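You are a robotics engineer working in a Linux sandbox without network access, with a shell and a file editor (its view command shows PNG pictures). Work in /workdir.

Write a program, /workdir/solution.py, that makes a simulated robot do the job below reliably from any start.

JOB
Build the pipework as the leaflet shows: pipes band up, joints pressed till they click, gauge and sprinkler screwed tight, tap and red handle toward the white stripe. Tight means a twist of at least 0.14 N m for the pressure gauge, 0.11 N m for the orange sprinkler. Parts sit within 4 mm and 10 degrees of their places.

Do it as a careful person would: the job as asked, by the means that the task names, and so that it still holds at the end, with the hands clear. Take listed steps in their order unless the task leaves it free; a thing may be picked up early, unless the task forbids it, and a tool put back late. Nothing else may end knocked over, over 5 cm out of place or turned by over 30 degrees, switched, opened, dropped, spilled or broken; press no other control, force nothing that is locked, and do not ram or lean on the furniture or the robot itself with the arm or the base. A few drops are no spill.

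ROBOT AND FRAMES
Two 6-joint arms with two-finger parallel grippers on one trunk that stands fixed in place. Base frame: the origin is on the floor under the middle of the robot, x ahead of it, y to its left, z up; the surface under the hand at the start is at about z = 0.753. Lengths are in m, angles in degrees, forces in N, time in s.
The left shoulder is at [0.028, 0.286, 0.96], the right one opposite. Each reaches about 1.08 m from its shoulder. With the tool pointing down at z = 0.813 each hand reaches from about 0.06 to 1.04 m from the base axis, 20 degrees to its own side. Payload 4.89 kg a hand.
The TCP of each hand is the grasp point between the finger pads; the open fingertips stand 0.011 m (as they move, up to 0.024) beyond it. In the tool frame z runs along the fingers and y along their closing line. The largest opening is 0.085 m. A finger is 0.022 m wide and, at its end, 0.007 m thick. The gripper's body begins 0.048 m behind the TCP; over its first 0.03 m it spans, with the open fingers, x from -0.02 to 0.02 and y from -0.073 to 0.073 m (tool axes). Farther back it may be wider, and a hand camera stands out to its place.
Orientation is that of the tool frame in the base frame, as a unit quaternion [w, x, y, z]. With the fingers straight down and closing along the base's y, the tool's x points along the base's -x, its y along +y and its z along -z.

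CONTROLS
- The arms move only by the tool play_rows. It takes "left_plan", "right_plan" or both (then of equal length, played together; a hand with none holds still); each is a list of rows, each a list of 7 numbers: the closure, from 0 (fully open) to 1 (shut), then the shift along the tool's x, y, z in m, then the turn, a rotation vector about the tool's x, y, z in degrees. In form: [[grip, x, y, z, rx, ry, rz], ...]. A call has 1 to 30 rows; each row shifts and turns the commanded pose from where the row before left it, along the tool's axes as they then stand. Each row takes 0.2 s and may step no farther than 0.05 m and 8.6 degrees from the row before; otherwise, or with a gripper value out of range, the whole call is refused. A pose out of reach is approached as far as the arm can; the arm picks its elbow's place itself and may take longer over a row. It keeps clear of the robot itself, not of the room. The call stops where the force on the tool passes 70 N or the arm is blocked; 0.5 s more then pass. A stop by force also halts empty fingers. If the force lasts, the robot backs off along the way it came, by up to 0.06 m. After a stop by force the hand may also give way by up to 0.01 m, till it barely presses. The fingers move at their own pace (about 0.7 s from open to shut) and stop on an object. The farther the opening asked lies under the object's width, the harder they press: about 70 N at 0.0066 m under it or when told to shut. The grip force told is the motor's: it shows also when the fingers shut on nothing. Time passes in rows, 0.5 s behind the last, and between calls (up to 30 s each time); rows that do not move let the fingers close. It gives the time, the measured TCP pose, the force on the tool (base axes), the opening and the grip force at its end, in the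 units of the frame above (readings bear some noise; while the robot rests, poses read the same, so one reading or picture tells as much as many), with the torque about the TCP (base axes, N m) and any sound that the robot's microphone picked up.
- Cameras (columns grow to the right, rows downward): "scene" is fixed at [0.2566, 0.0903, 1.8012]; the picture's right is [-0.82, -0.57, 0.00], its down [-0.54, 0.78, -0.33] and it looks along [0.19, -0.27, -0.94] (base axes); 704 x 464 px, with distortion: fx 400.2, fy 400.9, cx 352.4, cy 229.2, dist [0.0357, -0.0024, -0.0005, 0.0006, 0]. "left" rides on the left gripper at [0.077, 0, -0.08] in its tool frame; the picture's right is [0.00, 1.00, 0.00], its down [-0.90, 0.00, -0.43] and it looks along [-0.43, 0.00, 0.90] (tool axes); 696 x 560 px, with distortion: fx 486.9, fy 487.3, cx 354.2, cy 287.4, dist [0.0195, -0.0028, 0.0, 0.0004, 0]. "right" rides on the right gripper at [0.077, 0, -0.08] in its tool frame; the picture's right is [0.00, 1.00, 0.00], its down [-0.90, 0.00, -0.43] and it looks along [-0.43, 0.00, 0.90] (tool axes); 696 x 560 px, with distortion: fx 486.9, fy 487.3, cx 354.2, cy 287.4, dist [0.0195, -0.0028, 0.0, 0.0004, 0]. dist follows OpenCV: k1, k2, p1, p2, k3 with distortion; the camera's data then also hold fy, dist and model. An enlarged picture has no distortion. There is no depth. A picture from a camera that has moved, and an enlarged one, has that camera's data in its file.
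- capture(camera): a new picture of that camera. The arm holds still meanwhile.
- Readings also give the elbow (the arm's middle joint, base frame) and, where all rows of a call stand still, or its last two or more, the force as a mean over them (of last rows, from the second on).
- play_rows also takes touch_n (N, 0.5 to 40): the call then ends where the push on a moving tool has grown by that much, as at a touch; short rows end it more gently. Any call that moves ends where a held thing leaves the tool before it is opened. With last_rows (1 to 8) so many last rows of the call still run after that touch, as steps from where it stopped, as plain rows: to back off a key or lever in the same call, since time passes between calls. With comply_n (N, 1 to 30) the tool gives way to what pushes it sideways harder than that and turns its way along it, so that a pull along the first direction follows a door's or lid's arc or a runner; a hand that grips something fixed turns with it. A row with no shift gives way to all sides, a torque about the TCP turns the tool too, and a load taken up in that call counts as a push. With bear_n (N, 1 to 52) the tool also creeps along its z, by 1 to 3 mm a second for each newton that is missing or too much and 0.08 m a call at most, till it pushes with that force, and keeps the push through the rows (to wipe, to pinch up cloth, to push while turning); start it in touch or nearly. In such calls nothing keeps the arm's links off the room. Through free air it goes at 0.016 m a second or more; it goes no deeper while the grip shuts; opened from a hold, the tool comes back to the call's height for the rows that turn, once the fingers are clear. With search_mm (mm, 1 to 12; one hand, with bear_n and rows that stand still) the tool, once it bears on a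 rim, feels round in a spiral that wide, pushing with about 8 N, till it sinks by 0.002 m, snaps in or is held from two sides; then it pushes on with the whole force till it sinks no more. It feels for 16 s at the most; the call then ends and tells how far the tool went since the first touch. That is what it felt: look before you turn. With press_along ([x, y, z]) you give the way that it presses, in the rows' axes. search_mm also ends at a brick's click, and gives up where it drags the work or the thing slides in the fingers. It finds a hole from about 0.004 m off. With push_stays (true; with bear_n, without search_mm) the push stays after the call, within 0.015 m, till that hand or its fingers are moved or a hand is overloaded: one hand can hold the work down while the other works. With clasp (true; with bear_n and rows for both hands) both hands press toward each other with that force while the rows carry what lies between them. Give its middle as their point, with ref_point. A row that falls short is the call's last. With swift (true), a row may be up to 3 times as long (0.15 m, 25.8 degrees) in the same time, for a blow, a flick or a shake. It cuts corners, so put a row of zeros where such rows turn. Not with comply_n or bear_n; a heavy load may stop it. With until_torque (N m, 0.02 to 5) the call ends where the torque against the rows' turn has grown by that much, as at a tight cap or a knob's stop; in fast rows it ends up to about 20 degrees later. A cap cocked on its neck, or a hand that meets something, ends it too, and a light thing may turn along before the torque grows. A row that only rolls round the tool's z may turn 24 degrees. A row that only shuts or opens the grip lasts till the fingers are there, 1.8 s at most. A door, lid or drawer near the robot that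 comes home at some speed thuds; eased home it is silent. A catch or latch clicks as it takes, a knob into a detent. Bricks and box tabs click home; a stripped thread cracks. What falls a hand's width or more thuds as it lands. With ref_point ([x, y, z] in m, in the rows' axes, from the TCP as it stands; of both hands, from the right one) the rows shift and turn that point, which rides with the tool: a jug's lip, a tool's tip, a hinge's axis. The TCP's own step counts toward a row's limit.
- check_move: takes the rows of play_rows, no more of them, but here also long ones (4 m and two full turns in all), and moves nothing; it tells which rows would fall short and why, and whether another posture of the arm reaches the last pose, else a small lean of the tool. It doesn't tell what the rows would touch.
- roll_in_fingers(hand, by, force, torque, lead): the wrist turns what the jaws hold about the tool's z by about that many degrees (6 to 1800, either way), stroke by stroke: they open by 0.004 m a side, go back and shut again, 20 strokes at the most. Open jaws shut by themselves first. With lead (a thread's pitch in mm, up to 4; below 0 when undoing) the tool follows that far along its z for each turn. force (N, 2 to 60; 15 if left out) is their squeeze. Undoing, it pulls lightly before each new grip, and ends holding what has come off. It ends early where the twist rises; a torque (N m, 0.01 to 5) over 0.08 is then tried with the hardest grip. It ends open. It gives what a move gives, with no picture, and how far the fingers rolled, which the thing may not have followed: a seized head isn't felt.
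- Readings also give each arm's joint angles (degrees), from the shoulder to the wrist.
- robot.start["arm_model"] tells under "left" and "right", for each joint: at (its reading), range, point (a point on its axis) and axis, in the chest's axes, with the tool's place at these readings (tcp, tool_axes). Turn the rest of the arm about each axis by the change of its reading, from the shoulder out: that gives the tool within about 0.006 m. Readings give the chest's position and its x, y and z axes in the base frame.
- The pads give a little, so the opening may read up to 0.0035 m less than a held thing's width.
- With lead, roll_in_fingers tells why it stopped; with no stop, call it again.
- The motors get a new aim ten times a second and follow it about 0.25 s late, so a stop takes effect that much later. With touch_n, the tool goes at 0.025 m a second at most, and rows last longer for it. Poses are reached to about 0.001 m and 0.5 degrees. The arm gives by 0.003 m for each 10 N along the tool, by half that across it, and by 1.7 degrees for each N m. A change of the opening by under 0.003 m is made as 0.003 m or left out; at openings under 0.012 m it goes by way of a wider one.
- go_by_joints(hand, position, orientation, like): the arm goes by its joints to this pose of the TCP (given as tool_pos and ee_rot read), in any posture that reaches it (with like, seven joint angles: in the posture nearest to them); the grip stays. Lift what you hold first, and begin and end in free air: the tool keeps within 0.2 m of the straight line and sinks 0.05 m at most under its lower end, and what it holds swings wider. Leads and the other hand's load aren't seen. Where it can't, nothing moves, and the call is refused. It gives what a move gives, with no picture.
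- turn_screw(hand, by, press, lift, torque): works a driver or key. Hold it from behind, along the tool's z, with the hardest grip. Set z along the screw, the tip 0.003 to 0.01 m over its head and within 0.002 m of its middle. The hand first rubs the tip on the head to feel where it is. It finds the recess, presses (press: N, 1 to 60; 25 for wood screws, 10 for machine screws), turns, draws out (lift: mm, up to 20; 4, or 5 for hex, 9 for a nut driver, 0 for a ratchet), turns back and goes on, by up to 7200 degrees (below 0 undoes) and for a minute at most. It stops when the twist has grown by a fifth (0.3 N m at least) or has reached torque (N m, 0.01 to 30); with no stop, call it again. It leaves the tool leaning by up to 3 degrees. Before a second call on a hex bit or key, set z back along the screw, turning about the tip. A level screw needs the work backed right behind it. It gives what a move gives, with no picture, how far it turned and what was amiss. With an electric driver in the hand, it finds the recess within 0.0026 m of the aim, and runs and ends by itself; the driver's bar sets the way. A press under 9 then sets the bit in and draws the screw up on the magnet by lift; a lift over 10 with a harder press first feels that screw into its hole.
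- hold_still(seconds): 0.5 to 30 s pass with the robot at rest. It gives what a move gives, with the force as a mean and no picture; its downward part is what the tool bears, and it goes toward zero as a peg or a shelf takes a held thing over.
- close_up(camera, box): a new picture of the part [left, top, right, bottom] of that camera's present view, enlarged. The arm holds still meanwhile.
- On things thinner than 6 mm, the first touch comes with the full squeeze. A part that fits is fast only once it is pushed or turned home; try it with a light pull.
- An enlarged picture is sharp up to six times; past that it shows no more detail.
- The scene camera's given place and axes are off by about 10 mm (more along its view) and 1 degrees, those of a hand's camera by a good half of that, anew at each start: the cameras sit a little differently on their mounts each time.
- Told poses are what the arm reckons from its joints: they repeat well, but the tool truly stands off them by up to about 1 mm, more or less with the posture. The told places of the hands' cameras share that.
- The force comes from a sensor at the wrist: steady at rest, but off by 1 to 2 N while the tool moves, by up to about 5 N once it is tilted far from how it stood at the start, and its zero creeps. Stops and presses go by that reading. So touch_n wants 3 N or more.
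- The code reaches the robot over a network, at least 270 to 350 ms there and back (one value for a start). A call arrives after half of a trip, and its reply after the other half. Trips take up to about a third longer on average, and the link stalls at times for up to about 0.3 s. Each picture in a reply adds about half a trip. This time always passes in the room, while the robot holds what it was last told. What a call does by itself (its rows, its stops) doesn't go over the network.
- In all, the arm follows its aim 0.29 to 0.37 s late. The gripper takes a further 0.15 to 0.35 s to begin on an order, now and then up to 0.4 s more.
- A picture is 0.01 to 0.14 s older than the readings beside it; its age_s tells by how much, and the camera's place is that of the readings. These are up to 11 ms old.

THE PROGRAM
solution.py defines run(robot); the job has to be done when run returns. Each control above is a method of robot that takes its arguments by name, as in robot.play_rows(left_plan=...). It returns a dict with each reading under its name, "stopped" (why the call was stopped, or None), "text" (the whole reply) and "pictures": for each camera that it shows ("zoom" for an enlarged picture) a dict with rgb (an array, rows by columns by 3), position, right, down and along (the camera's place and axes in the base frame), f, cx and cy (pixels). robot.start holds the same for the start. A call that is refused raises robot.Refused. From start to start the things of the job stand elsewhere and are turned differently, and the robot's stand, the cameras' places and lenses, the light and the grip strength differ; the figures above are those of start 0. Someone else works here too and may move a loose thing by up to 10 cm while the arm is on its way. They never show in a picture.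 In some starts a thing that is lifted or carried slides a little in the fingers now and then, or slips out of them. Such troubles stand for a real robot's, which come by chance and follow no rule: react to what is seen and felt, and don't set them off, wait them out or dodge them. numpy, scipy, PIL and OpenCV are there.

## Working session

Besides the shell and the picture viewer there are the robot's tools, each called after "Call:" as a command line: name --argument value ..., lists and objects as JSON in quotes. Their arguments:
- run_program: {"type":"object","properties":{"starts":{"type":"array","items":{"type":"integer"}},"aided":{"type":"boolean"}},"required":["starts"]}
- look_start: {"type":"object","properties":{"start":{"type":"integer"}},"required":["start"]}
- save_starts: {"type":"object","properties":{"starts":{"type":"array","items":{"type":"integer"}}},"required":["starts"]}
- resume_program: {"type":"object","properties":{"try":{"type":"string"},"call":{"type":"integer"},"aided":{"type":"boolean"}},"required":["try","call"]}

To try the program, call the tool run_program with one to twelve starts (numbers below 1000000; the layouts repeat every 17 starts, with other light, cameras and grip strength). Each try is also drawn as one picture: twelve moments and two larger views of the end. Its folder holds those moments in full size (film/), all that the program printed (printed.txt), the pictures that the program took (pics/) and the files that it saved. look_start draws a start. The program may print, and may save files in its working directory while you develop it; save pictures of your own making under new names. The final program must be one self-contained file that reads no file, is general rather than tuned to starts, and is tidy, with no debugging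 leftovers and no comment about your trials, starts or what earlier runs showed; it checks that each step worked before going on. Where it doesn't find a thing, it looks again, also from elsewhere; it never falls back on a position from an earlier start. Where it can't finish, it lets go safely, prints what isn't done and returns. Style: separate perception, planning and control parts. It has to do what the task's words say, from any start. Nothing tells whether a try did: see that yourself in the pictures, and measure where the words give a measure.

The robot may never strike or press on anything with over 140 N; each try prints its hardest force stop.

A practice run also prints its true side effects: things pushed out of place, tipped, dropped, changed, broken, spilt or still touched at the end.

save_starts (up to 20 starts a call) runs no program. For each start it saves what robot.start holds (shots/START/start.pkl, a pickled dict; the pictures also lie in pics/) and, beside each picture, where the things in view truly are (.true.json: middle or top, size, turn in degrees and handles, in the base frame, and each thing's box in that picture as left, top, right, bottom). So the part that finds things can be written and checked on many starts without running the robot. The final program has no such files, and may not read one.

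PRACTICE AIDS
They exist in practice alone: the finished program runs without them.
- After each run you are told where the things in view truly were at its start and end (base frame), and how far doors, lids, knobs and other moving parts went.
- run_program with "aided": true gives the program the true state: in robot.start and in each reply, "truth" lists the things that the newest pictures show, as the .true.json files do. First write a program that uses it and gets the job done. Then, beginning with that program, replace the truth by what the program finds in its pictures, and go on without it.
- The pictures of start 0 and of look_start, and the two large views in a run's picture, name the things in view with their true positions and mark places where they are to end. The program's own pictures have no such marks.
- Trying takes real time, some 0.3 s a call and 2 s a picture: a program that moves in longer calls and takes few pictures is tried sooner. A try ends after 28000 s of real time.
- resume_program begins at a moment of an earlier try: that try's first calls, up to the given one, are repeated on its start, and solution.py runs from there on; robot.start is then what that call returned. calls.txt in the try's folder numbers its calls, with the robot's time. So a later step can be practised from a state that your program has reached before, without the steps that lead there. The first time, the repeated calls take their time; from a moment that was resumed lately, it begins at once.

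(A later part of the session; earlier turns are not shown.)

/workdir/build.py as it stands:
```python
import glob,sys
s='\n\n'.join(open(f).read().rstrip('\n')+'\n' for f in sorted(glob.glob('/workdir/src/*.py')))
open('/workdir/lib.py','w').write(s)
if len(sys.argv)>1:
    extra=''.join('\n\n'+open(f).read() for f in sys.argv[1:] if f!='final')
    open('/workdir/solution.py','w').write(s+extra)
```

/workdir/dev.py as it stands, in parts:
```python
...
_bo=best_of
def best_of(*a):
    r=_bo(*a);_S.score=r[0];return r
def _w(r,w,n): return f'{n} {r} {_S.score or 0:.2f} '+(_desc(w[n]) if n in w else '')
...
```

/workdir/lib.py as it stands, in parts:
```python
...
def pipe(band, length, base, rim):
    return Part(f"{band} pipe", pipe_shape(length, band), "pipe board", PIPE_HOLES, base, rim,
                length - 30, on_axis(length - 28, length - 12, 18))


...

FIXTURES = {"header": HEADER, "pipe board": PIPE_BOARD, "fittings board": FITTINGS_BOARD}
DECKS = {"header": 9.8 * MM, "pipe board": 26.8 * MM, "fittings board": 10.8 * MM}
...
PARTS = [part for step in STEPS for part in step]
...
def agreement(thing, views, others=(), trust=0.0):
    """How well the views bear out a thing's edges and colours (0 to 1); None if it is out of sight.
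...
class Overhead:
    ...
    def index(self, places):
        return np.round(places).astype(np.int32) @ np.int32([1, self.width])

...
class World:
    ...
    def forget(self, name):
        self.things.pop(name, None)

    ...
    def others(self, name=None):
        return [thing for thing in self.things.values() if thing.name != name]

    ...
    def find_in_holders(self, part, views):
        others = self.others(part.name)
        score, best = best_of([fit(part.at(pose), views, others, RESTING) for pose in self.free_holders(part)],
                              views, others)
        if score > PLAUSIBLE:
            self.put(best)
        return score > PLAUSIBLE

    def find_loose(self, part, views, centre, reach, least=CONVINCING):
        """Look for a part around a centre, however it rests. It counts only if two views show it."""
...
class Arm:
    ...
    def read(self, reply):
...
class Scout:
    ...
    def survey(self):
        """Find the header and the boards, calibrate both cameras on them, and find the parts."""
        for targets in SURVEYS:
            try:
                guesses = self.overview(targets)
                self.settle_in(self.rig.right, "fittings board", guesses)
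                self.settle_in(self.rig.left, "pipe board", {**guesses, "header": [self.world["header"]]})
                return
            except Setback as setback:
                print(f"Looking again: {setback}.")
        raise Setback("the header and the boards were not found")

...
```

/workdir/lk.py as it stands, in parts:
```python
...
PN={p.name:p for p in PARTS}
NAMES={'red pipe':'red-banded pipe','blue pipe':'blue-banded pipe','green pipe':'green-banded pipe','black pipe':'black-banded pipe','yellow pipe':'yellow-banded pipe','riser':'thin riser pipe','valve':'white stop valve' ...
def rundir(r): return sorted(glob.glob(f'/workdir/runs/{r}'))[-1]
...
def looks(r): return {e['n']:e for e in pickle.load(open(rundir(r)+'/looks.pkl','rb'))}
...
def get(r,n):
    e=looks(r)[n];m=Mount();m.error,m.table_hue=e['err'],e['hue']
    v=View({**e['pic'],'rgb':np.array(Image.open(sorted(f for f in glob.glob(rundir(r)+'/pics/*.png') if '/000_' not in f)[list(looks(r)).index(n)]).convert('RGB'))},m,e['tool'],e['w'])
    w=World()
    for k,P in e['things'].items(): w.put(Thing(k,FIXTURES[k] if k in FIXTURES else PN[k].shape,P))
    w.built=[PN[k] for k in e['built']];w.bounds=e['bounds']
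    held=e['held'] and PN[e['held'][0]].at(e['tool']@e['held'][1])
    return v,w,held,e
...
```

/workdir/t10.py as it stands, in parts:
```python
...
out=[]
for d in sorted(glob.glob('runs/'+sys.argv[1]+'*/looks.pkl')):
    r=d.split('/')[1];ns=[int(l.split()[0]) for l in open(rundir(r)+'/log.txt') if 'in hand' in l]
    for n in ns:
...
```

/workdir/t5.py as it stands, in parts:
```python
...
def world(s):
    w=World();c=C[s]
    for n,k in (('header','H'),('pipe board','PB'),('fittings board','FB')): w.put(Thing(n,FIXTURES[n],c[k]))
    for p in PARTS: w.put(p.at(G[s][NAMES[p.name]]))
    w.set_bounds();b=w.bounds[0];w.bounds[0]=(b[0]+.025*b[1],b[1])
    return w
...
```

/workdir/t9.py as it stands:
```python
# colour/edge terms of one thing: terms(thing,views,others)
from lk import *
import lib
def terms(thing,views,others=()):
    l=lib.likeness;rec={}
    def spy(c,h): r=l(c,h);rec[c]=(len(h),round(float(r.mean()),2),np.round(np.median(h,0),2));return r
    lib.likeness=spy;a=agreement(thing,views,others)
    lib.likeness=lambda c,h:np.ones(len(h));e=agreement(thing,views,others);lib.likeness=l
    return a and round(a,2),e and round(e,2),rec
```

```bash
cd /workdir && export OMP_NUM_THREADS=1 && cat > t11.py <<'E'
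# replay the first review of both boards for logged runs
from lk import *
import lib,time
bo=lib.best_of;S=[0]
def spy(*a,**k): r=bo(*a,**k);S[0]=r[0];return r
lib.best_of=spy
for d in sorted(glob.glob('runs/'+sys.argv[1]+'*/looks.pkl')):
    r=d.split('/')[1];ns=list(looks(r));txt=open(rundir(r)+'/log.txt').read().split('\n')
    ends=[int(l.split()[0]) for l in txt if 'settle_in' in l];s=r
    for end,board in zip(ends,('fittings board','pipe board')):
        k=ns.index(end);side=looks(r)[end]['side'];later=[n for n in ns if n>ends[1] and looks(r)[n]['side']==side][0]
        vs=[get(r,n)[0] for n in ns[k-2:k+1]]
        for v in vs: v.mount.error=looks(r)[later]['err']
        w=get(r,ns[k+1])[1];T={};[T.update(looks(r)[n]['T']) for n in ns[k-2:k+1]]
        ps=[p for p in PARTS if p.board==board];[w.forget(p.name) for p in ps];c=w[board].middle-.03*X
        def rep(p): 
            global s
            e=np.linalg.norm(w[p.name].middle-T[NAMES[p.name]]['centre'])*1e3 if p.name in w else 99
            s+=f' {p.name[:4]}{S[0]*100:.0f}'+(f'!{e:.0f}' if e>3.5 else '')
        rest=[]
        for p in ps:
            if w.find_in_holders(p,vs): rep(p)
            else: rest.append(p)
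        for p in rest: w.find_loose(p,vs,c,.23);rep(p)
    print(s,flush=True)
E
(python3 t11.py 020 > /tmp/a.txt &  python3 t11.py 021 > /tmp/b.txt; wait); cat /tmp/a.txt /tmp/b.txt
python3 - <<'E'
from t9 import *
r='021_start187'
for ns in ((193,195,197),(199,201,203),(205,207,209)):
  for reach in (.12,.26):
    vs=[get(r,n)[0] for n in ns];v,w,h,e=get(r,197);c=np.array([.511,-.416,.78]);print(w.find_loose(PN['socket'],vs,c,reach,.1),w['socket'].middle,agreement(w['socket'],vs,w.others('socket')))
E
```

```text
020_start170 valv41 cap42 gaug45 tap40 sock30 redu46 spri52 red 46 blue50 gree42 blac53 yell47 rise35
020_start171 valv42 cap47 gaug42 tap45 sock40 redu57 spri37 red 54 blue59 gree54 blac59 yell49 rise37
020_start174 valv38 cap51 gaug48 tap44 sock50 redu59 spri33 red 53 blue55 gree55 blac57 yell51 rise41
020_start175 valv41 cap58 gaug59 tap48 sock48 redu59 spri48 red 61 blue58 gree51 blac62 yell49 rise34
020_start176 valv47 cap56 gaug62 tap47 sock35 redu63 spri47 red 57 blue66 gree54 blac67 yell60 rise49
020_start177 valv47 cap57 gaug57 tap46 sock32 redu49 spri47 red 53 blue62 gree50 blac58 yell51 rise42
020_start178 valv43 cap49 gaug50 tap49 sock51 redu68 spri45 red 58 blue64 gree56 blac63 yell53 rise45
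020_start179 valv43 cap49 gaug58 tap43 sock40 redu52 spri52 red 54 blue52 gree56 blac59 yell48 rise42
020_start180 valv44 cap46 gaug54 tap44 sock50 redu57 spri35 red 55 blue55 gree58 blac61 yell51 rise45
020_start182 valv39 cap52 gaug44 tap45 sock43 redu53 spri36 red 57 blue57 gree54 blac60 yell50 rise41
021_start187 valv42 cap55 gaug55 tap45 sock31 redu46 spri50 red 58 blue56 gree55 blac63 yell55 rise45
021_start189 valv42 cap58 gaug49 tap45 sock29 redu60 spri44 red 61 blue59 gree55 blac63 yell53 rise37
021_start190 valv44 cap64 gaug59 tap43 sock52 redu51 spri56 red 54 blue57 gree60 blac60 yell54 rise44
021_start191 valv48 cap57 gaug60 tap48 sock49 redu65 spri42 red 56 blue62 gree53 blac65 yell55 rise42
021_start193 valv43 cap55 gaug59 tap42 sock32 redu50 spri46 red 46 blue58 gree44 blac61 yell53 rise44
021_start195 valv48 cap56 gaug62 tap48 sock43 redu68 spri47 red 52 blue58 gree56 blac60 yell52 rise42
021_start196 valv44 cap56 gaug58 tap45 sock46 redu56 spri52 red 59 blue57 gree56 blac64 yell51 rise47
021_start198 valv42 cap53 gaug57 tap43 sock36 redu60 spri32 red 58 blue60 gree58 blac63 yell53 rise46
021_start200 valv43 cap52 gaug57 tap48 sock47 redu66 spri47 red 56 blue56 gree54 blac61 yell51 rise43
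021_start201 valv46 cap47 gaug51 tap45 sock40 redu59 spri36 red 45 blue47 gree50 blac55 yell45 rise35
True [ 0.5  -0.41  0.78] 0.25302953549981105
True [ 0.5  -0.41  0.78] 0.25429974330472205
True [ 0.5  -0.41  0.78] 0.31733911221570227
True [ 0.5  -0.41  0.78] 0.3161553149403775
True [ 0.5  -0.41  0.78] 0.32763853653051833
True [ 0.5  -0.41  0.78] 0.32799341980045554Traceback (most recent call last):
  File "/workdir/t11.py", line 11, in <module>
    k=ns.index(end);side=looks(r)[end]['side'];later=[n for n in ns if n>ends[1] and looks(r)[n]['side']==side][0]
                                                     ~~~~~~~~~~~~~~~~~~~~~~~~~~~~~~~~~~~~~~~~~~~~~~~~~~~~~~~~~~^^^
IndexError: list index out of range
```

```bash
cd /workdir && export OMP_NUM_THREADS=1
(python3 smoke.py & python3 t5.py 2>&1 | tail -20 | cut -c1-200; wait)
```

```text
CRASH ir/solution.py", line 2224, in find_in_hand
    r=_fih(e,v);R=v.tool[:3,:3]
  File "/workdir/solution.py", line 1159, in find_in_hand
    score, best = best_of(fitted, [view], trust=1)
                  ~~~~~~~^^^^^^^^^^^^^^^^^^^^^^^^^
TypeError: best_of() got an unexpected keyword argument 'trust'

0 True  DRAG socket 98 sock^(m6 t30 s42 w30) redu~(m7 t0 s96 w29) redu^(m4 t30 s60 w29) 6.3s
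1 True  sock^(m6 t30 s61 w30) redu~(m4 t5 s90 w44) redu^(m5 t30 s60 w29) spri^(m6 t30 s62 w29) tap:r1/s14 5.0s
2 True  redu^(m6 t30 s65 w29) 3.0s
20 True  sock~(m7 t0 s90 w30) sock^(m5 t30 s60 w30) redu~(m6 t0 s95 w29) redu^(m6 t30 s60 w29) tap:r1/s14 5.2s
4 True  sock^(m6 t50 s42 w30) redu^(m6 t35 s61 w29) 3.8s
5 True  sock~(m6 t1 s90 w38) sock^(m5 t30 s60 w30) redu~(m7 t0 s96 w29) redu^(m7 t30 s60 w29) 6.8s
6 True  black pipe:l3/s14 redu~(m7 t0 s97 w29) redu^(m6 t30 s60 w29) riser:l3/s14 sprinkler:r3/s0 4.3s
7 True  redu^(m3 t35 s60 w29) yellow pipe:l3/s14 2.9s
8 True  green pipe:l3/s14 black pipe:r7/s0 sock~(m6 t20 s70 w30) sock^(m5 t30 s60 w30) redu~(m3 t7 s90 w44) redu^(m4 t30 s60 w29) riser:l3/s14 5.6s
9 True  sock~(m7 t20 s109 w30) sock^(m6 t30 s60 w30) redu~(m7 t0 s95 w29) redu^(m6 t30 s60 w29) 5.9s
10 True  sock^(m4 t30 s61 w30) redu~(m4 t0 s95 w29) redu^(m7 t30 s60 w29) spri^(m6 t30 s60 w29) 5.2s
11 True  sock^(m4 t32 s42 w30) redu^(m7 t35 s62 w29) spri^(m7 t30 s61 w29) 4.1s
12 True  sock~(m4 t20 s90 w38) sock^(m4 t30 s60 w30) redu~(m7 t0 s98 w29) redu^(m7 t30 s60 w29) sprinkler:r1/s0 6.0s
13 True  cap:r3/s14 sock^(m6 t30 s59 w30) redu^(m6 t35 s61 w29) sprinkler:l7/s0 3.6s
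14 True  sock~(m7 t0 s90 w30) sock^(m7 t30 s60 w30) redu~(m7 t0 s96 w29) redu^(m6 t30 s60 w29) spri^(m6 t30 s61 w29) 6.9s
15 True  sock~(m4 t12 s90 w30) sock^(m6 t30 s60 w30) redu~(m4 t12 s97 w29) redu^(m6 t30 s60 w29) spri^(m6 t30 s62 w29) 6.2s
16 True  valve:r1/s14 sock~(m5 t12 s89 w30) sock^(m5 t50 s40 w30) redu^(m6 t30 s65 w29) tap^(m6 t0 s0 w29) tap:l3/s14 4.6s
```

```bash
cd /workdir && export OMP_NUM_THREADS=1 && sed -i 's/^def best_of(\*a):/def best_of(*a,**k):/; s/r=_bo(\*a);/r=_bo(*a,**k);/' dev.py && python3 build.py dev.py && python3 smoke.py
```

```text
limit reached, no crash
```

Call:
run_program --starts '[204,205,207,209,210,211,212,214,216,218,219,220]' --aided true

```text
start 204: the program ran to its end; ended at 927 s after 353 calls; force stops 0; side effects: none; picture: runs/022_start204/film.png
truly, at the start (base frame, m): pipe header middle [0.599, -0.173, 0.784], turned -141.0 degrees; red-banded pipe middle [0.549, 0.084, 0.804], turned -84.0 degrees; white stop valve middle [0.646, -0.379, 0.797], turned -91.0 degrees; yellow-banded pipe middle [0.535, 0.223, 0.794], turned -84.0 degrees; elbow tap middle [0.613, -0.513, 0.817], turned -92.0 degrees; blue-banded pipe middle [0.648, 0.094, 0.799], turned -84.0 degrees; threaded socket middle [0.446, -0.38, 0.773], turned 97.0 degrees; pressure gauge middle [0.576, -0.377, 0.784], turned -91.0 degrees; green-banded pipe middle [0.634, 0.233, 0.819], turned -84.0 degrees; white reducer middle [0.427, -0.459, 0.767], turned -72.0 degrees; thin riser pipe middle [0.641, 0.164, 0.801], turned -84.0 degrees; orange sprinkler middle [0.506, -0.54, 0.782], turned 158.0 degrees; black-banded pipe middle [0.542, 0.153, 0.811], turned -84.0 degrees; pipe end cap middle [0.501, -0.375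, 0.777], turned -91.0 degrees; pipe board middle [0.592, 0.159, 0.766], turned -84.0 degrees; fittings board middle [0.579, -0.447, 0.778], turned -91.0 degrees
truly, at the end (base frame, m): pipe header middle [0.599, -0.173, 0.784], turned -141.0 degrees; red-banded pipe middle [0.686, -0.103, 0.838], turned -96.0 degrees; white stop valve middle [0.68, -0.095, 0.891], turned -142.0 degrees; yellow-banded pipe middle [0.686, -0.103, 0.934], turned -112.0 degrees; elbow tap middle [0.655, -0.065, 0.98], turned -141.0 degrees; blue-banded pipe middle [0.628, -0.15, 0.833], turned -96.0 degrees; threaded socket middle [0.628, -0.15, 0.869], turned 96.0 degrees; pressure gauge middle [0.628, -0.15, 0.896], turned -43.0 degrees; green-banded pipe middle [0.57, -0.197, 0.853], turned -126.0 degrees; white reducer middle [0.57, -0.197, 0.912], turned -77.0 degrees; thin riser pipe middle [0.57, -0.197, 0.953], turned -111.0 degrees; orange sprinkler middle [0.57, -0.197, 0.998], turned -160.0 degrees; black-banded pipe middle [0.511, -0.244, 0.845], turned -111.0 degrees; pipe end cap middle [0.511, -0.244, 0.888], turned -81.0 degrees
The pipework is built.

start 205: the program ran to its end; ended at 1046 s after 403 calls; force stops 0; side effects: none; picture: runs/022_start205/film.png
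truly, at the start (base frame, m): pipe header middle [0.665, 0.102, 0.778], turned -87.0 degrees; red-banded pipe middle [0.491, 0.332, 0.798], turned -91.0 degrees; white stop valve middle [0.792, -0.094, 0.791], turned -75.0 degrees; yellow-banded pipe middle [0.493, 0.472, 0.788], turned -91.0 degrees; elbow tap middle [0.798, -0.232, 0.811], turned -75.0 degrees; blue-banded pipe middle [0.591, 0.33, 0.793], turned -91.0 degrees; threaded socket middle [0.763, -0.185, 0.773], turned 180.0 degrees; pressure gauge middle [0.724, -0.112, 0.778], turned -75.0 degrees; green-banded pipe middle [0.593, 0.47, 0.813], turned -91.0 degrees; white reducer middle [0.716, -0.277, 0.771], turned 25.0 degrees; thin riser pipe middle [0.592, 0.4, 0.795], turned -91.0 degrees; orange sprinkler middle [0.605, -0.28, 0.762], turned -77.0 degrees; black-banded pipe middle [0.492, 0.402, 0.805], turned -91.0 degrees; pipe end cap middle [0.652, -0.131, 0.771], turned -75.0 degrees; fittings board middle [0.747, -0.179, 0.772], turned -75.0 degrees; pipe board middle [0.542, 0.401, 0.76], turned -91.0 degrees
truly, at the end (base frame, m): pipe header middle [0.662, 0.102, 0.778], turned -87.0 degrees; red-banded pipe middle [0.656, 0.214, 0.832], turned -103.0 degrees; white stop valve middle [0.646, 0.214, 0.885], turned -87.0 degrees; yellow-banded pipe middle [0.656, 0.214, 0.928], turned -118.0 degrees; elbow tap middle [0.607, 0.211, 0.974], turned -87.0 degrees; blue-banded pipe middle [0.66, 0.139, 0.827], turned -102.0 degrees; threaded socket middle [0.66, 0.139, 0.863], turned -178.0 degrees; pressure gauge middle [0.66, 0.139, 0.89], turned -50.0 degrees; green-banded pipe middle [0.664, 0.064, 0.847], turned -132.0 degrees; white reducer middle [0.664, 0.064, 0.906],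 turned 33.0 degrees; thin riser pipe middle [0.664, 0.064, 0.947], turned -117.0 degrees; orange sprinkler middle [0.664, 0.064, 0.992], turned 60.0 degrees; black-banded pipe middle [0.667, -0.011, 0.839], turned -132.0 degrees; pipe end cap middle [0.667, -0.011, 0.882], turned -72.0 degrees
The pipework is built.

start 207: the simulator could not run this start; take another

start 209: the program ran to its end; ended at 1047 s after 400 calls; force stops 0; side effects: none; picture: runs/022_start209/film.png
truly, at the start (base frame, m): pipe header middle [0.598, 0.061, 0.79], turned 95.0 degrees; red-banded pipe middle [0.618, 0.3, 0.809], turned -71.0 degrees; white stop valve middle [0.759, -0.157, 0.802], turned -89.0 degrees; yellow-banded pipe middle [0.573, 0.432, 0.799], turned -71.0 degrees; elbow tap middle [0.732, -0.293, 0.823], turned -89.0 degrees; blue-banded pipe middle [0.713, 0.332, 0.804], turned -71.0 degrees; threaded socket middle [0.779, -0.235, 0.784], turned 79.0 degrees; pressure gauge middle [0.689, -0.159, 0.789], turned -89.0 degrees; green-banded pipe middle [0.668, 0.464, 0.824], turned -71.0 degrees; white reducer middle [0.588, -0.225, 0.783], turned -176.0 degrees; thin riser pipe middle [0.691, 0.398, 0.807], turned -71.0 degrees; orange sprinkler middle [0.635, -0.268, 0.787], turned -76.0 degrees; black-banded pipe middle [0.596, 0.366, 0.817], turned -71.0 degrees; pipe end cap middle [0.614, -0.16, 0.782], turned -89.0 degrees; fittings board middle [0.695, -0.228, 0.783], turned -89.0 degrees; pipe board middle [0.643, 0.382, 0.772], turned -71.0 degrees
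truly, at the end (base frame, m): pipe header middle [0.598, 0.061, 0.79], turned 95.0 degrees; red-banded pipe middle [0.608, -0.051, 0.843], turned -115.0 degrees; white stop valve middle [0.618, -0.05, 0.896], turned 95.0 degrees; yellow-banded pipe middle [0.609, -0.051, 0.939], turned -115.0 degrees; elbow tap middle [0.657, -0.046, 0.986], turned 95.0 degrees; blue-banded pipe middle [0.601, 0.024, 0.838], turned -100.0 degrees; threaded socket middle [0.601, 0.024, 0.874], turned -160.0 degrees; pressure gauge middle [0.601, 0.024, 0.901], turned -62.0 degrees; green-banded pipe middle [0.594, 0.098, 0.858], turned -100.0 degrees; white reducer middle [0.594, 0.098, 0.917], turned 80.0 degrees; thin riser pipe middle [0.594, 0.098, 0.959], turned -100.0 degrees; orange sprinkler middle [0.594, 0.098, 1.004], turned -54.0 degrees; black-banded pipe middle [0.587, 0.173, 0.851], turned -84.0 degrees; pipe end cap middle [0.587, 0.173, 0.893], turned -69.0 degrees
The pipework is built.

start 210: the program ran to its end; ended at 982 s after 393 calls; force stops 0; side effects: none; picture: runs/022_start210/film.png
truly, at the start (base frame, m): pipe header middle [0.699, -0.097, 0.786], turned -33.0 degrees; red-banded pipe middle [0.609, 0.164, 0.805], turned -83.0 degrees; white stop valve middle [0.767, -0.318, 0.798], turned -87.0 degrees; yellow-banded pipe middle [0.593, 0.303, 0.795], turned -83.0 degrees; elbow tap middle [0.744, -0.454, 0.819], turned -87.0 degrees; blue-banded pipe middle [0.709, 0.175, 0.8], turned -83.0 degrees; threaded socket middle [0.78, -0.387, 0.784], turned -87.0 degrees; pressure gauge middle [0.696, -0.321, 0.786], turned -87.0 degrees; green-banded pipe middle [0.693, 0.315, 0.82], turned -83.0 degrees; white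 reducer middle [0.645, -0.496, 0.779], turned 127.0 degrees; thin riser pipe middle [0.701, 0.245, 0.803], turned -83.0 degrees; orange sprinkler middle [0.569, -0.433, 0.772], turned -171.0 degrees; black-banded pipe middle [0.601, 0.234, 0.813], turned -83.0 degrees; pipe end cap middle [0.622, -0.325, 0.778], turned -87.0 degrees; pipe board middle [0.651, 0.239, 0.768], turned -83.0 degrees; fittings board middle [0.705, -0.391, 0.779], turned -87.0 degrees
truly, at the end (base frame, m): pipe header middle [0.7, -0.099, 0.786], turned -34.0 degrees; red-banded pipe middle [0.607, -0.037, 0.84], turned -94.0 degrees; white stop valve middle [0.601, -0.045, 0.893], turned -34.0 degrees; yellow-banded pipe middle [0.606, -0.038, 0.936], turned -109.0 degrees; elbow tap middle [0.579, -0.079, 0.981], turned -33.0 degrees; blue-banded pipe middle [0.669, -0.079, 0.835], turned -109.0 degrees; threaded socket middle [0.669, -0.079, 0.871], turned -50.0 degrees; pressure gauge middle [0.669, -0.079, 0.897], turned -74.0 degrees; green-banded pipe middle [0.731, -0.12, 0.855], turned -109.0 degrees; white reducer middle [0.731, -0.12, 0.914], turned 56.0 degrees; thin riser pipe middle [0.731, -0.12, 0.955], turned -19.0 degrees; orange sprinkler middle [0.731, -0.12, 1.0], turned -141.0 degrees; black-banded pipe middle [0.793, -0.162, 0.847], turned -94.0 degrees; pipe end cap middle [0.793, -0.162, 0.89], turned -79.0 degrees
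The pipework is built.

start 211: the program ran to its end; ended at 962 s after 348 calls; force stops 0; side effects: none; picture: runs/022_start211/film.png
truly, at the start (base frame, m): pipe header middle [0.667, -0.063, 0.778], turned 142.0 degrees; red-banded pipe middle [0.591, 0.187, 0.798], turned -75.0 degrees; white stop valve middle [0.782, -0.25, 0.791], turned -83.0 degrees; yellow-banded pipe middle [0.554, 0.322, 0.788], turned -75.0 degrees; elbow tap middle [0.769, -0.388, 0.812], turned -83.0 degrees; blue-banded pipe middle [0.688, 0.213, 0.793], turned -75.0 degrees; threaded socket middle [0.8, -0.319, 0.777], turned -83.0 degrees; pressure gauge middle [0.712, -0.259, 0.778], turned -83.0 degrees; green-banded pipe middle [0.651, 0.348, 0.813], turned -75.0 degrees; white reducer middle [0.591, -0.392, 0.76], turned 1.0 degrees; thin riser pipe middle [0.669, 0.281, 0.795], turned -75.0 degrees; orange sprinkler middle [0.583, -0.304, 0.769], turned 18.0 degrees; black-banded pipe middle [0.573, 0.254, 0.805], turned -75.0 degrees; pipe end cap middle [0.638, -0.267, 0.771], turned -83.0 degrees; pipe board middle [0.621, 0.267, 0.76], turned -75.0 degrees; fittings board middle [0.726, -0.328, 0.772], turned -83.0 degrees
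truly, at the end (base frame, m): pipe header middle [0.667, -0.063, 0.778], turned 142.0 degrees; red-banded pipe middle [0.756, -0.132, 0.832], turned -98.0 degrees; white stop valve middle [0.762, -0.124, 0.885], turned 142.0 degrees; elbow tap middle [0.786, -0.093, 0.974], turned 142.0 degrees; blue-banded pipe middle [0.697, -0.086, 0.827], turned -98.0 degrees; threaded socket middle [0.697, -0.086, 0.863], turned -61.0 degrees; pressure gauge middle [0.697, -0.086, 0.89], turned 75.0 degrees; green-banded pipe middle [0.638, -0.04, 0.847], turned -113.0 degrees; white reducer middle [0.638, -0.04, 0.906], turned 161.0 degrees; thin riser pipe middle [0.638, -0.04, 0.948], turned -97.0 degrees; orange sprinkler middle [0.638, -0.04, 0.992], turned -162.0 degrees; black-banded pipe middle [0.578, 0.005, 0.839], turned -98.0 degrees; pipe end cap middle [0.578, 0.005, 0.882], turned -52.0 degrees
The pipework is built.

start 212: the program ran to its end; ended at 1060 s after 409 calls; force stops 0; side effects: none; picture: runs/022_start212/film.png
truly, at the start (base frame, m): pipe header middle [0.678, -0.198, 0.774], turned -46.0 degrees; red-banded pipe middle [0.62, 0.065, 0.793], turned -119.0 degrees; white stop valve middle [0.722, -0.429, 0.786], turned -104.0 degrees; yellow-banded pipe middle [0.687, 0.188, 0.783], turned -119.0 degrees; elbow tap middle [0.66, -0.552, 0.807], turned -104.0 degrees; blue-banded pipe middle [0.708, 0.018, 0.788], turned -119.0 degrees; threaded socket middle [0.721, -0.487, 0.769], turned 97.0 degrees; pressure gauge middle [0.653, -0.411, 0.774], turned -104.0 degrees; green-banded pipe middle [0.775, 0.141, 0.808], turned -119.0 degrees; white reducer middle [0.658, -0.489, 0.767], turned -123.0 degrees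; thin riser pipe middle [0.741, 0.079, 0.791], turned -119.0 degrees; orange sprinkler middle [0.557, -0.496, 0.771], turned -125.0 degrees; black-banded pipe middle [0.653, 0.127, 0.801], turned -119.0 degrees; pipe end cap middle [0.581, -0.393, 0.766], turned -104.0 degrees; pipe board middle [0.697, 0.103, 0.756], turned -119.0 degrees; fittings board middle [0.641, -0.481, 0.767], turned -104.0 degrees
truly, at the end (base frame, m): pipe header middle [0.677, -0.2, 0.774], turned -48.0 degrees; red-banded pipe middle [0.601, -0.116, 0.828], turned -138.0 degrees; white stop valve middle [0.594, -0.123, 0.881], turned -48.0 degrees; elbow tap middle [0.565, -0.149, 0.97], turned -48.0 degrees; blue-banded pipe middle [0.652, -0.172, 0.823], turned -138.0 degrees; threaded socket middle [0.652, -0.172, 0.859], turned 65.0 degrees; pressure gauge middle [0.652, -0.172, 0.885], turned -71.0 degrees; green-banded pipe middle [0.702, -0.228, 0.843], turned 147.0 degrees; white reducer middle [0.702, -0.228, 0.902], turned 42.0 degrees; thin riser pipe middle [0.702, -0.228, 0.943], turned -138.0 degrees; orange sprinkler middle [0.702, -0.228, 0.988], turned 28.0 degrees; black-banded pipe middle [0.752, -0.284, 0.835], turned -153.0 degrees; pipe end cap middle [0.752, -0.284, 0.878], turned -93.0 degrees
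Trying afresh: the socket is not where it was.
The pipework is built.

start 214: the program ran to its end; ended at 922 s after 394 calls; force stops 0; side effects: none; picture: runs/022_start214/film.png
truly, at the start (base frame, m): pipe header middle [0.583, 0.145, 0.776], turned 176.0 degrees; red-banded pipe middle [0.432, 0.321, 0.795], turned -78.0 degrees; white stop valve middle [0.664, -0.066, 0.788], turned -78.0 degrees; yellow-banded pipe middle [0.403, 0.458, 0.785], turned -78.0 degrees; elbow tap middle [0.663, -0.204, 0.809], turned -78.0 degrees; blue-banded pipe middle [0.53, 0.342, 0.79], turned -78.0 degrees; threaded socket middle [0.676, -0.12, 0.77], turned -173.0 degrees; pressure gauge middle [0.596, -0.08, 0.775], turned -78.0 degrees; green-banded pipe middle [0.501, 0.479, 0.81], turned -78.0 degrees; white reducer middle [0.618, -0.266, 0.766], turned -1.0 degrees; thin riser pipe middle [0.516, 0.41, 0.793], turned -78.0 degrees; orange sprinkler middle [0.451, -0.215, 0.759], turned 98.0 degrees; black-banded pipe middle [0.418, 0.39, 0.803], turned -78.0 degrees; pipe end cap middle [0.522, -0.095, 0.768], turned -78.0 degrees; pipe board middle [0.467, 0.4, 0.758], turned -78.0 degrees; fittings board middle [0.615, -0.148, 0.769], turned -78.0 degrees
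truly, at the end (base frame, m): pipe header middle [0.583, 0.146, 0.776], turned 176.0 degrees; red-banded pipe middle [0.695, 0.137, 0.829], turned -94.0 degrees; white stop valve middle [0.696, 0.147, 0.882], turned -5.0 degrees; yellow-banded pipe middle [0.403, 0.458, 0.785], turned -78.0 degrees; elbow tap middle [0.663, -0.204, 0.809], turned -78.0 degrees; blue-banded pipe middle [0.62, 0.143, 0.824], turned -89.0 degrees; threaded socket middle [0.62, 0.143, 0.86], turned 65.0 degrees; pressure gauge middle [0.596, -0.08, 0.775], turned -78.0 degrees; green-banded pipe middle [0.546, 0.148, 0.844], turned -124.0 degrees; white reducer middle [0.551, -0.181, 0.769], turned 159.0 degrees; thin riser pipe middle [0.516, 0.41, 0.793], turned -78.0 degrees; orange sprinkler middle [0.451, -0.215, 0.759], turned 98.0 degrees; black-banded pipe middle [0.471, 0.154, 0.837], turned -109.0 degrees; pipe end cap middle [0.471, 0.154, 0.879], turned -49.0 degrees
Trying afresh: the valve slipped out of the fingers.
Trying afresh: the socket is not to be seen on the blue pipe.
Trying afresh: the valve slipped out of the fingers.
Trying afresh: the valve slipped out of the fingers.
Stopping: the reducer could not be built in.
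Not built in: reducer, gauge, yellow pipe, riser, sprinkler, tap.

start 216: the program ran to its end; ended at 1049 s after 395 calls; force stops 0; side effects: none; picture: runs/022_start216/film.png
truly, at the start (base frame, m): pipe header middle [0.629, 0.03, 0.783], turned 14.0 degrees; red-banded pipe middle [0.49, 0.2, 0.803], turned -75.0 degrees; white stop valve middle [0.723, -0.174, 0.796], turned -80.0 degrees; yellow-banded pipe middle [0.453, 0.335, 0.793], turned -75.0 degrees; elbow tap middle [0.716, -0.312, 0.817], turned -81.0 degrees; blue-banded pipe middle [0.587, 0.227, 0.798], turned -75.0 degrees; threaded socket middle [0.737, -0.257, 0.778], turned -61.0 degrees; pressure gauge middle [0.653, -0.185, 0.783], turned -80.0 degrees; green-banded pipe middle [0.55, 0.362, 0.818], turned -75.0 degrees; white reducer middle [0.591, -0.335, 0.776], turned 170.0 degrees; thin riser pipe middle [0.568, 0.294, 0.8], turned -75.0 degrees; orange sprinkler middle [0.534, -0.264, 0.77], turned 119.0 degrees; black-banded pipe middle [0.472, 0.268, 0.81], turned -75.0 degrees; pipe end cap middle [0.579, -0.198, 0.776], turned -80.0 degrees; pipe board middle [0.52, 0.281, 0.765], turned -75.0 degrees; fittings board middle [0.67, -0.254, 0.777], turned -80.0 degrees
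truly, at the end (base frame, m): pipe header middle [0.629, 0.03, 0.783], turned 14.0 degrees; red-banded pipe middle [0.52, 0.002, 0.837], turned -91.0 degrees; white stop valve middle [0.523, -0.007, 0.89], turned 14.0 degrees; yellow-banded pipe middle [0.52, 0.002, 0.933], turned -106.0 degrees; elbow tap middle [0.532, -0.045, 0.979], turned 14.0 degrees; blue-banded pipe middle [0.593, 0.021, 0.832], turned -90.0 degrees; threaded socket middle [0.593, 0.021, 0.868], turned 135.0 degrees; pressure gauge middle [0.593, 0.021, 0.895], turned -49.0 degrees; green-banded pipe middle [0.666, 0.039, 0.852], turned -106.0 degrees; white reducer middle [0.666, 0.039, 0.911], turned 58.0 degrees; thin riser pipe middle [0.666, 0.039, 0.953], turned -91.0 degrees; orange sprinkler middle [0.666, 0.039, 0.997], turned 158.0 degrees; black-banded pipe middle [0.739, 0.058, 0.844], turned -91.0 degrees; pipe end cap middle [0.739, 0.058, 0.887], turned -61.0 degrees
The pipework is built.

start 218: the program ran to its end; ended at 1193 s after 474 calls; force stops 0; side effects: none; picture: runs/022_start218/film.png
truly, at the start (base frame, m): pipe header middle [0.664, 0.04, 0.789], turned 14.0 degrees; red-banded pipe middle [0.59, 0.26, 0.808], turned -74.0 degrees; white stop valve middle [0.693, -0.114, 0.801], turned -82.0 degrees; yellow-banded pipe middle [0.552, 0.394, 0.798], turned -74.0 degrees; elbow tap middle [0.683, -0.252, 0.822], turned -82.0 degrees; blue-banded pipe middle [0.686, 0.286, 0.803], turned -74.0 degrees; threaded socket middle [0.591, -0.3, 0.783], turned -37.0 degrees; pressure gauge middle [0.624, -0.124, 0.788], turned -82.0 degrees; green-banded pipe middle [0.649, 0.421, 0.823], turned -74.0 degrees; white reducer middle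 [0.656, -0.178, 0.782], turned 172.0 degrees; thin riser pipe middle [0.667, 0.354, 0.806], turned -74.0 degrees; orange sprinkler middle [0.477, -0.287, 0.772], turned 100.0 degrees; black-banded pipe middle [0.571, 0.327, 0.816], turned -74.0 degrees; pipe end cap middle [0.549, -0.134, 0.781], turned -82.0 degrees; pipe board middle [0.619, 0.34, 0.771], turned -74.0 degrees; fittings board middle [0.638, -0.192, 0.782], turned -82.0 degrees
truly, at the end (base frame, m): pipe header middle [0.663, 0.041, 0.789], turned 13.0 degrees; red-banded pipe middle [0.554, 0.015, 0.842], turned -92.0 degrees; white stop valve middle [0.556, 0.006, 0.895], turned 13.0 degrees; yellow-banded pipe middle [0.554, 0.015, 0.938], turned -122.0 degrees; elbow tap middle [0.565, -0.032, 0.985], turned 13.0 degrees; blue-banded pipe middle [0.627, 0.032, 0.837], turned -92.0 degrees; threaded socket middle [0.627, 0.032, 0.873], turned 129.0 degrees; pressure gauge middle [0.627, 0.032, 0.9], turned -71.0 degrees; green-banded pipe middle [0.7, 0.05, 0.857], turned -107.0 degrees; white reducer middle [0.7, 0.05, 0.916], turned 57.0 degrees; thin riser pipe middle [0.7, 0.05, 0.958], turned -107.0 degrees; orange sprinkler middle [0.7, 0.05, 1.003], turned -55.0 degrees; black-banded pipe middle [0.773, 0.067, 0.85], turned -92.0 degrees; pipe end cap middle [0.773, 0.067, 0.892], turned -77.0 degrees
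Trying afresh: the socket slipped out of the fingers.
The pipework is built.

start 219: the program ran to its end; ended at 1000 s after 387 calls; force stops 0; side effects: none; picture: runs/022_start219/film.png
truly, at the start (base frame, m): pipe header middle [0.607, 0.129, 0.786], turned 172.0 degrees; red-banded pipe middle [0.53, 0.357, 0.806], turned -57.0 degrees; white stop valve middle [0.728, -0.058, 0.799], turned -76.0 degrees; yellow-banded pipe middle [0.454, 0.474, 0.796], turned -57.0 degrees; elbow tap middle [0.732, -0.196, 0.819], turned -76.0 degrees; blue-banded pipe middle [0.614, 0.412, 0.801], turned -57.0 degrees; threaded socket middle [0.759, -0.111, 0.781], turned 103.0 degrees; pressure gauge middle [0.659, -0.075, 0.786], turned -76.0 degrees; green-banded pipe middle [0.538, 0.529, 0.821], turned -57.0 degrees; white reducer middle [0.716, -0.118, 0.779], turned -79.0 degrees; thin riser pipe middle [0.576, 0.47, 0.803], turned -57.0 degrees; orange sprinkler middle [0.505, -0.156, 0.769], turned 97.0 degrees; black-banded pipe middle [0.492, 0.416, 0.813], turned -57.0 degrees; pipe end cap middle [0.587, -0.093, 0.779], turned -76.0 degrees; pipe board middle [0.534, 0.443, 0.768], turned -57.0 degrees; fittings board middle [0.681, -0.141, 0.78], turned -76.0 degrees
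truly, at the end (base frame, m): pipe header middle [0.607, 0.129, 0.786], turned 172.0 degrees; red-banded pipe middle [0.718, 0.113, 0.84], turned -83.0 degrees; white stop valve middle [0.719, 0.123, 0.893], turned 173.0 degrees; yellow-banded pipe middle [0.718, 0.113, 0.936], turned -98.0 degrees; elbow tap middle [0.725, 0.162, 0.982], turned 171.0 degrees; blue-banded pipe middle [0.644, 0.124, 0.835], turned -83.0 degrees; threaded socket middle [0.644, 0.124, 0.871], turned -130.0 degrees; pressure gauge middle [0.644, 0.124, 0.898], turned 89.0 degrees; green-banded pipe middle [0.57, 0.135, 0.855], turned -98.0 degrees; white reducer middle [0.57, 0.135, 0.914], turned 171.0 degrees; thin riser pipe middle [0.57, 0.135, 0.955], turned -98.0 degrees; orange sprinkler middle [0.57, 0.135, 1.0], turned -16.0 degrees; black-banded pipe middle [0.496, 0.146, 0.847], turned -98.0 degrees; pipe end cap middle [0.496, 0.146, 0.89], turned -53.0 degrees
The pipework is built.

start 220: the simulator could not run this start; take another
```

```bash
cd /workdir
W=165 ./lg 022_start214 90 400 q | grep -v "confirm .* True\|sight_base\|take_stock"| head -90
```

```text
 91 202 put_on black pipe home tcp z 878.3
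 93 205 in hand black pipe 0.65 mid[0 -0.6 -0.3] foot[0.1 -0.4 -0.3] rot[-0.3 0.1 0] [471.4 152.7 876.5] t0 err[-0.6 -1.3 -0.5] T1
100 218 build black pipe misfit [0.5 -0.5 0.1]
100 218 pick valve right merit 7.0 slant 0 w 28.9 open 43
107 234 put_on valve home tcp z 919.4
108 236 recover SETBACK the valve slipped out of the fingers
116 257 confirm socket False 0.06 [677.1 -118.9 770.1] t90 err[1.1 36.1 -0.9] T90
116 257 find_in_holders valve False 0.14 
116 257 find_in_holders socket True 0.30 [616.4 142.6 865.5] t0 err[-59.6 297.6 94.5] T90
116 257 find_loose valve True 0.49 [739.1 -0.8 759.1] t90 err[0.1 0.2 0.1] T90
116 257 push_home socket right
122 275 confirm socket False 0.09 [616.4 142.6 865.5] t0 err[-59.6 297.6 94.5] T90
122 275 recover SETBACK the socket is not to be seen on the blue pipe
129 288 confirm socket False 0.07 [616.4 142.6 865.5] t0 err[-59.6 297.6 94.5] T90
129 288 find_in_holders socket False 0.08 
129 288 find_loose socket False 0.24 
129 288 search socket
138 317 find_in_holders socket False 0.04 
138 317 find_loose socket False 0.07 
138 317 find_loose socket False 0.09 
138 317 find_loose socket False 0.07 
144 335 find_in_holders socket False 0.05 
144 335 find_loose socket False 0.11 
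144 335 find_loose socket False 0.09 
144 335 find_loose socket False 0.09 
150 359 find_in_holders socket False 0.05 
150 359 find_loose socket True 0.36 [676.9 -157.4 771.9] t100 err[0.9 -2.4 0.9] T90
150 359 examine socket
157 385 find_loose socket True 0.57 [676.7 -154.6 770.9] t88 err[0.7 0.4 -0.1] T90
157 385 pick cap right merit 7.0 slant 0 w 28.9 open 43
163 397 put_on cap home tcp z 893.9
165 400 in hand cap 0.85 mid[-0.1 -0.1 -0.2] foot[-1.3 -0.1 -0.3] rot[0.1 -5.5 0] [470.3 153.6 919.1] t5 err[0.3 1.6 1.1] T0
167 402 in hand cap 0.82 mid[0 0 1.4] foot[0.4 0 1.5] rot[0 1.8 0] [470.7 152.9 917.9] t1 err[0.7 0.9 -0.1] T5
175 416 build cap misfit [0.2 1.9 0.1]
175 416 examine valve
182 433 find_loose valve True 0.54 [738.9 -1.1 758.7] t90 err[-0.1 -0.1 -0.3] T90
182 433 pick valve right merit 5.0 slant 90 w 54.5 open 68
188 446 set_down valve [642.3 53.2 761.6] t90
190 448 in hand valve 0.67 mid[0 0.8 -0.7] foot[0 0.7 -0.7] rot[0.1 -0.2 0.3] [668.3 34.0 783.3] t90 err[0.3 0 0.3] T90
194 456 examine valve
202 481 find_loose valve True 0.55 [672.1 37.1 756.8] t90 err[-0.9 -0.9 -2.2] T90
202 481 pick valve left merit 6.0 slant 50 w 53.3 open 67
208 497 recover SETBACK the valve slipped out of the fingers
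211 502 search valve
218 520 find_in_holders valve False 0.03 
218 520 find_loose valve True 0.46 [681.2 43.8 757.0] t89 err[0.2 -1.2 -2.0] T90
218 520 examine valve
224 539 find_loose valve True 0.54 [681.0 43.8 756.6] t91 err[0 -1.2 -2.4] T90
224 539 pick valve left merit 5.6 slant 51 w 53.5 open 67
230 552 recover SETBACK the valve slipped out of the fingers
232 555 search valve
239 574 find_in_holders valve False 0.04 
239 574 find_loose valve True 0.45 [691.5 44.6 756.7] t90 err[-0.5 -0.4 -2.3] T90
239 574 examine valve
245 592 find_loose valve True 0.54 [691.4 44.6 756.5] t89 err[-0.6 -0.4 -2.5] T90
245 592 pick valve left merit 3.5 slant 59 w 53.5 open 67
251 609 set_down valve [553.1 -5.5 743.6] t0
254 622 in hand valve 0.65 mid[0 1.0 -1.1] foot[0 0.9 -1.0] rot[0.3 0.1 0] [553.0 1.5 796.9] t0 err[1.0 -0.5 -0.1] T180
258 630 pick valve left merit 6.7 slant 0 w 28.9 open 43
264 643 put_on valve home tcp z 919.7
266 646 in hand valve 0.61 mid[0.1 0.1 0.2] foot[0.2 0 0.2] rot[0.2 0.2 -0.4] [696.5 146.3 922.2] t0 err[0.5 0.3 -0.8] T180
282 675 push_home valve left
297 700 build valve misfit [1.5 1.1 0.3]
297 700 pick socket right merit 5.2 slant 63 w 30.3 open 44
305 721 set_down socket [534.0 -103.4 755.1] t0
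308 732 in hand socket 0.69 mid[0 0.1 -0.5] foot[0.2 0.1 -0.1] rot[0 1.2 0] [533.8 -103.3 796.6] t1 err[0.8 -0.3 -0.4] T1
312 741 pick socket right merit 6.9 slant 0 w 30.3 open 44
318 753 put_on socket home tcp z 872.7
320 756 in hand socket 0.81 mid[0 0.2 -0.2] foot[-0.1 0.2 -0.2] rot[0 -0.1 0] [620.3 142.8 899.6] t0 err[0.3 -0.2 0.6] T0
328 770 build socket misfit [0.2 0.7 0.1]
328 770 examine reducer
335 789 find_loose reducer True 0.57 [618.2 -265.3 765.9] t124 err[0.2 0.7 -0.1] T124
335 789 pick reducer right merit 7.2 slant 124 w 29.0 open 43
341 802 set_down reducer [541.6 -202.0 769.6] t90
344 812 in hand reducer 0.61 mid[0.1 0 0.3] foot[-0.1 -0.2 0] rot[-0.3 0.8 -0.5] [550.1 -181.9 790.5] t91 err[1.1 0.1 0.5] T91
348 820 examine reducer
355 834 find_loose reducer True 0.68 [551.0 -180.6 768.6] t96 err[1.0 0.4 -0.4] T97
355 834 pick reducer right merit 5.8 slant 116 w 29.0 open 43
361 848 set_down reducer [541.6 -202.0 769.6] t90
363 850 in hand reducer 0.81 mid[0.3 0.1 -0.8] foot[-0.1 0.1 0.1] rot[-0.1 2.4 0.1] [550.4 -181.7 792.4] t87 err[1.4 0.3 -0.6] T90
367 859 examine reducer
374 874 find_loose reducer True 0.64 [550.2 -181.4 768.4] t95 err[1.2 0.6 -0.6] T97
374 874 pick reducer right merit 5.7 slant 115 w 28.9 open 43
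380 889 set_down reducer [542.5 -202.4 769.5] t90
382 891 in hand reducer 0.63 mid[0 -0.1 -0.3] foot[0 0.1 -0.4] rot[0.2 0.3 0.3] [550.3 -182.0 792.3] t90 err[0.3 0 -0.7] T91
386 899 examine reducer
393 917 find_loose reducer True 0.65 [552.0 -180.7 768.6] t96 err[1.0 0.3 -0.4] T97
394 922 end cpu 94.541232534
```

```bash
cd /workdir && export OMP_NUM_THREADS=1; W=150 ./lg 022_start214 204 208;W=150 ./lg 022_start214 227 230; W=130 ./lg 022_start214 267 297 | sed -E 's/ T \[[^]]*\]//'; rm -f v/a.jpg; python3 lk.py 022_start214:102:valve:1.6:190 022_start214:184:valve:1.3:190 022_start214:204:valve:1.3:190 022_start214:260:valve:1.3:190 022_start214:200:valve:2:190 022_start214:226:valve:1.3:190 2>&1 | tail -1
```

```text
204 489 confirm valve True 0.63 [671.5 37.5 756.8] t90 err[-1.5 -0.5 -2.2] T90
205 491 . l 2 [677.8 30.2 804.1] j6 -19 w68.0 F [1 -1 2] T [0.09 0.04 -0.01] 
206 493 . l 7 {touch_n: 6} [678.0 30.5 771.4] j6 -19 w68.0 F [0 0 0] T [0.06 0.02 -0.03] 
207 495 . l 2 [677.7 30.1 772.0] j6 -19 w53.6 F [0 1 3] T [0.07 -0.01 0] 
208 497 . l 4 [676.9 29.5 803.9] j6 -19 w0 F [-2 0 17] T [0.19 0.06 -0.07] STOP3 the held thing left the tool; the commanded pose is now the measured 
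208 497 recover SETBACK the valve slipped out of the fingers
227 545 . l 2 [686.9 38.1 803.9] j6 -18 w67.2 F [0 0 0] T [0.10 -0.03 -0.08] 
228 547 . l 7 {touch_n: 6} [686.9 37.8 771.0] j6 -18 w67.2 F [0 0 1] T [0.01 -0.05 -0.03] 
229 550 . l 2 [687.0 37.7 771.4] j6 -18 w53.6 F [0 1 1] T [0.01 -0.07 -0.01] 
230 552 . l 4 [686.5 35.2 804.1] j6 -18 w0 F [0 0 9] T [0.08 0.06 -0.04] STOP4 the held thing left the tool; the commanded pose is now the measured on
230 552 recover SETBACK the valve slipped out of the fingers
267 649 . l 3 [696.2 138.7 943.7] j6 -82 w28.0 F [1 0 -1] 
268 651 . l 9 {touch_n: 10} [695.9 138.1 919.9] j6 -82 w28.0 F [-1 0 3] 
269 653 . l 4 [695.9 137.8 919.8] j6 -82 w28.0 F [-3 1 20] 
270 655 . l 4 [696.0 137.8 919.8] j6 -82 w28.0 F [-5 2 30] 
271 657 . l 4 [695.8 137.9 919.2] j6 -82 w28.0 F [-3 1 36] 
272 658 . l 4 [695.9 137.8 918.0] j6 -82 w28.0 F [-4 2 42] 
273 660 . l 4 [695.9 138.1 917.7] j6 -82 w28.0 F [-4 0 50] 
274 662 . l 4 [695.5 137.9 917.4] j6 -82 w28.0 F [-4 2 58] 
275 663 . l 4 [695.5 137.9 917.1] j6 -82 w28.0 F [-4 2 62] 
276 665 . l 4 [695.5 137.9 917.0] j6 -82 w28.0 F [-4 1 62] 
277 667 . l 4 [694.4 138.3 917.2] j6 -82 w28.0 F [5 -2 10] 
278 669 . l 4 [694.5 138.4 917.2] j6 -82 w28.0 F [5 -3 4] 
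279 670 . l 4 [694.4 138.0 917.2] j6 -82 w28.0 F [4 -2 0] 
280 672 . l 2 [694.5 138.0 917.2] j6 -82 w42.8 F [0 0 1] 
281 674 . l 4 [692.8 138.3 947.6] j6 -82 w42.8 F [0 1 0] 
282 675 . l 2 [695.3 138.4 947.4] j6 -82 w42.8 F [0 1 0] 
282 675 push_home valve left
283 677 . l 4 [695.8 137.4 961.5] j6 -81 w11.6 F [0 1 0] 
284 679 . l 6 {touch_n: 10} [696.1 137.1 937.0] j6 -81 w11.6 F [0 0 4] 
285 681 . l 4 [696.2 137.1 936.9] j6 -81 w12.0 F [-2 1 19] 
286 683 . l 4 [696.1 137.0 936.8] j6 -81 w12.0 F [-2 2 29] 
287 684 . l 4 [696.0 137.1 936.8] j6 -81 w12.0 F [-2 1 36] 
288 686 . l 4 [696.2 137.1 936.7] j6 -81 w12.0 F [-4 2 46] 
289 688 . l 4 [696.2 137.3 936.7] j6 -81 w12.0 F [-5 0 54] 
290 690 . l 4 [696.0 137.1 936.7] j6 -81 w12.0 F [-4 2 60] 
291 691 . l 4 [696.0 137.1 936.7] j6 -81 w12.0 F [-4 2 62] 
292 693 . l 4 [696.0 137.1 936.7] j6 -81 w12.0 F [-3 2 61] 
293 695 . l 4 [695.0 137.6 937.1] j6 -81 w12.0 F [4 -2 13] 
294 697 . l 4 [693.8 138.1 937.0] j6 -81 w11.6 F [1 0 3] 
295 698 . l 3 [693.3 138.3 951.0] j6 -81 w11.6 F [0 0 0] 
296 700 . l 2 [693.3 138.3 950.9] j6 -81 w84.8 F [0 0 0] 
297 700 confirm valve True 0.48 [695.7 147.6 882.6] t0 err[-0.3 0.6 0.6] T180
297 700 build valve misfit [1.5 1.1 0.3]
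297 700 pick socket right merit 5.2 slant 63 w 30.3 open 44
KeyError: 102
```

View /workdir/v/a.jpg

```text
The path /workdir/v/a.jpg does not exist. Please provide a valid path.
```

```bash
cd /workdir && export OMP_NUM_THREADS=1; rm -f v/a.jpg; python3 lk.py 022_start214:103:valve:1.3:190 022_start214:184:valve:1.3:190 022_start214:204:valve:1.3:190 022_start214:260:valve:1.3:190 022_start214:200:valve:2:190 022_start214:226:valve:1.3:190 2>&1 | tail -1
```

```text
(no output)
```

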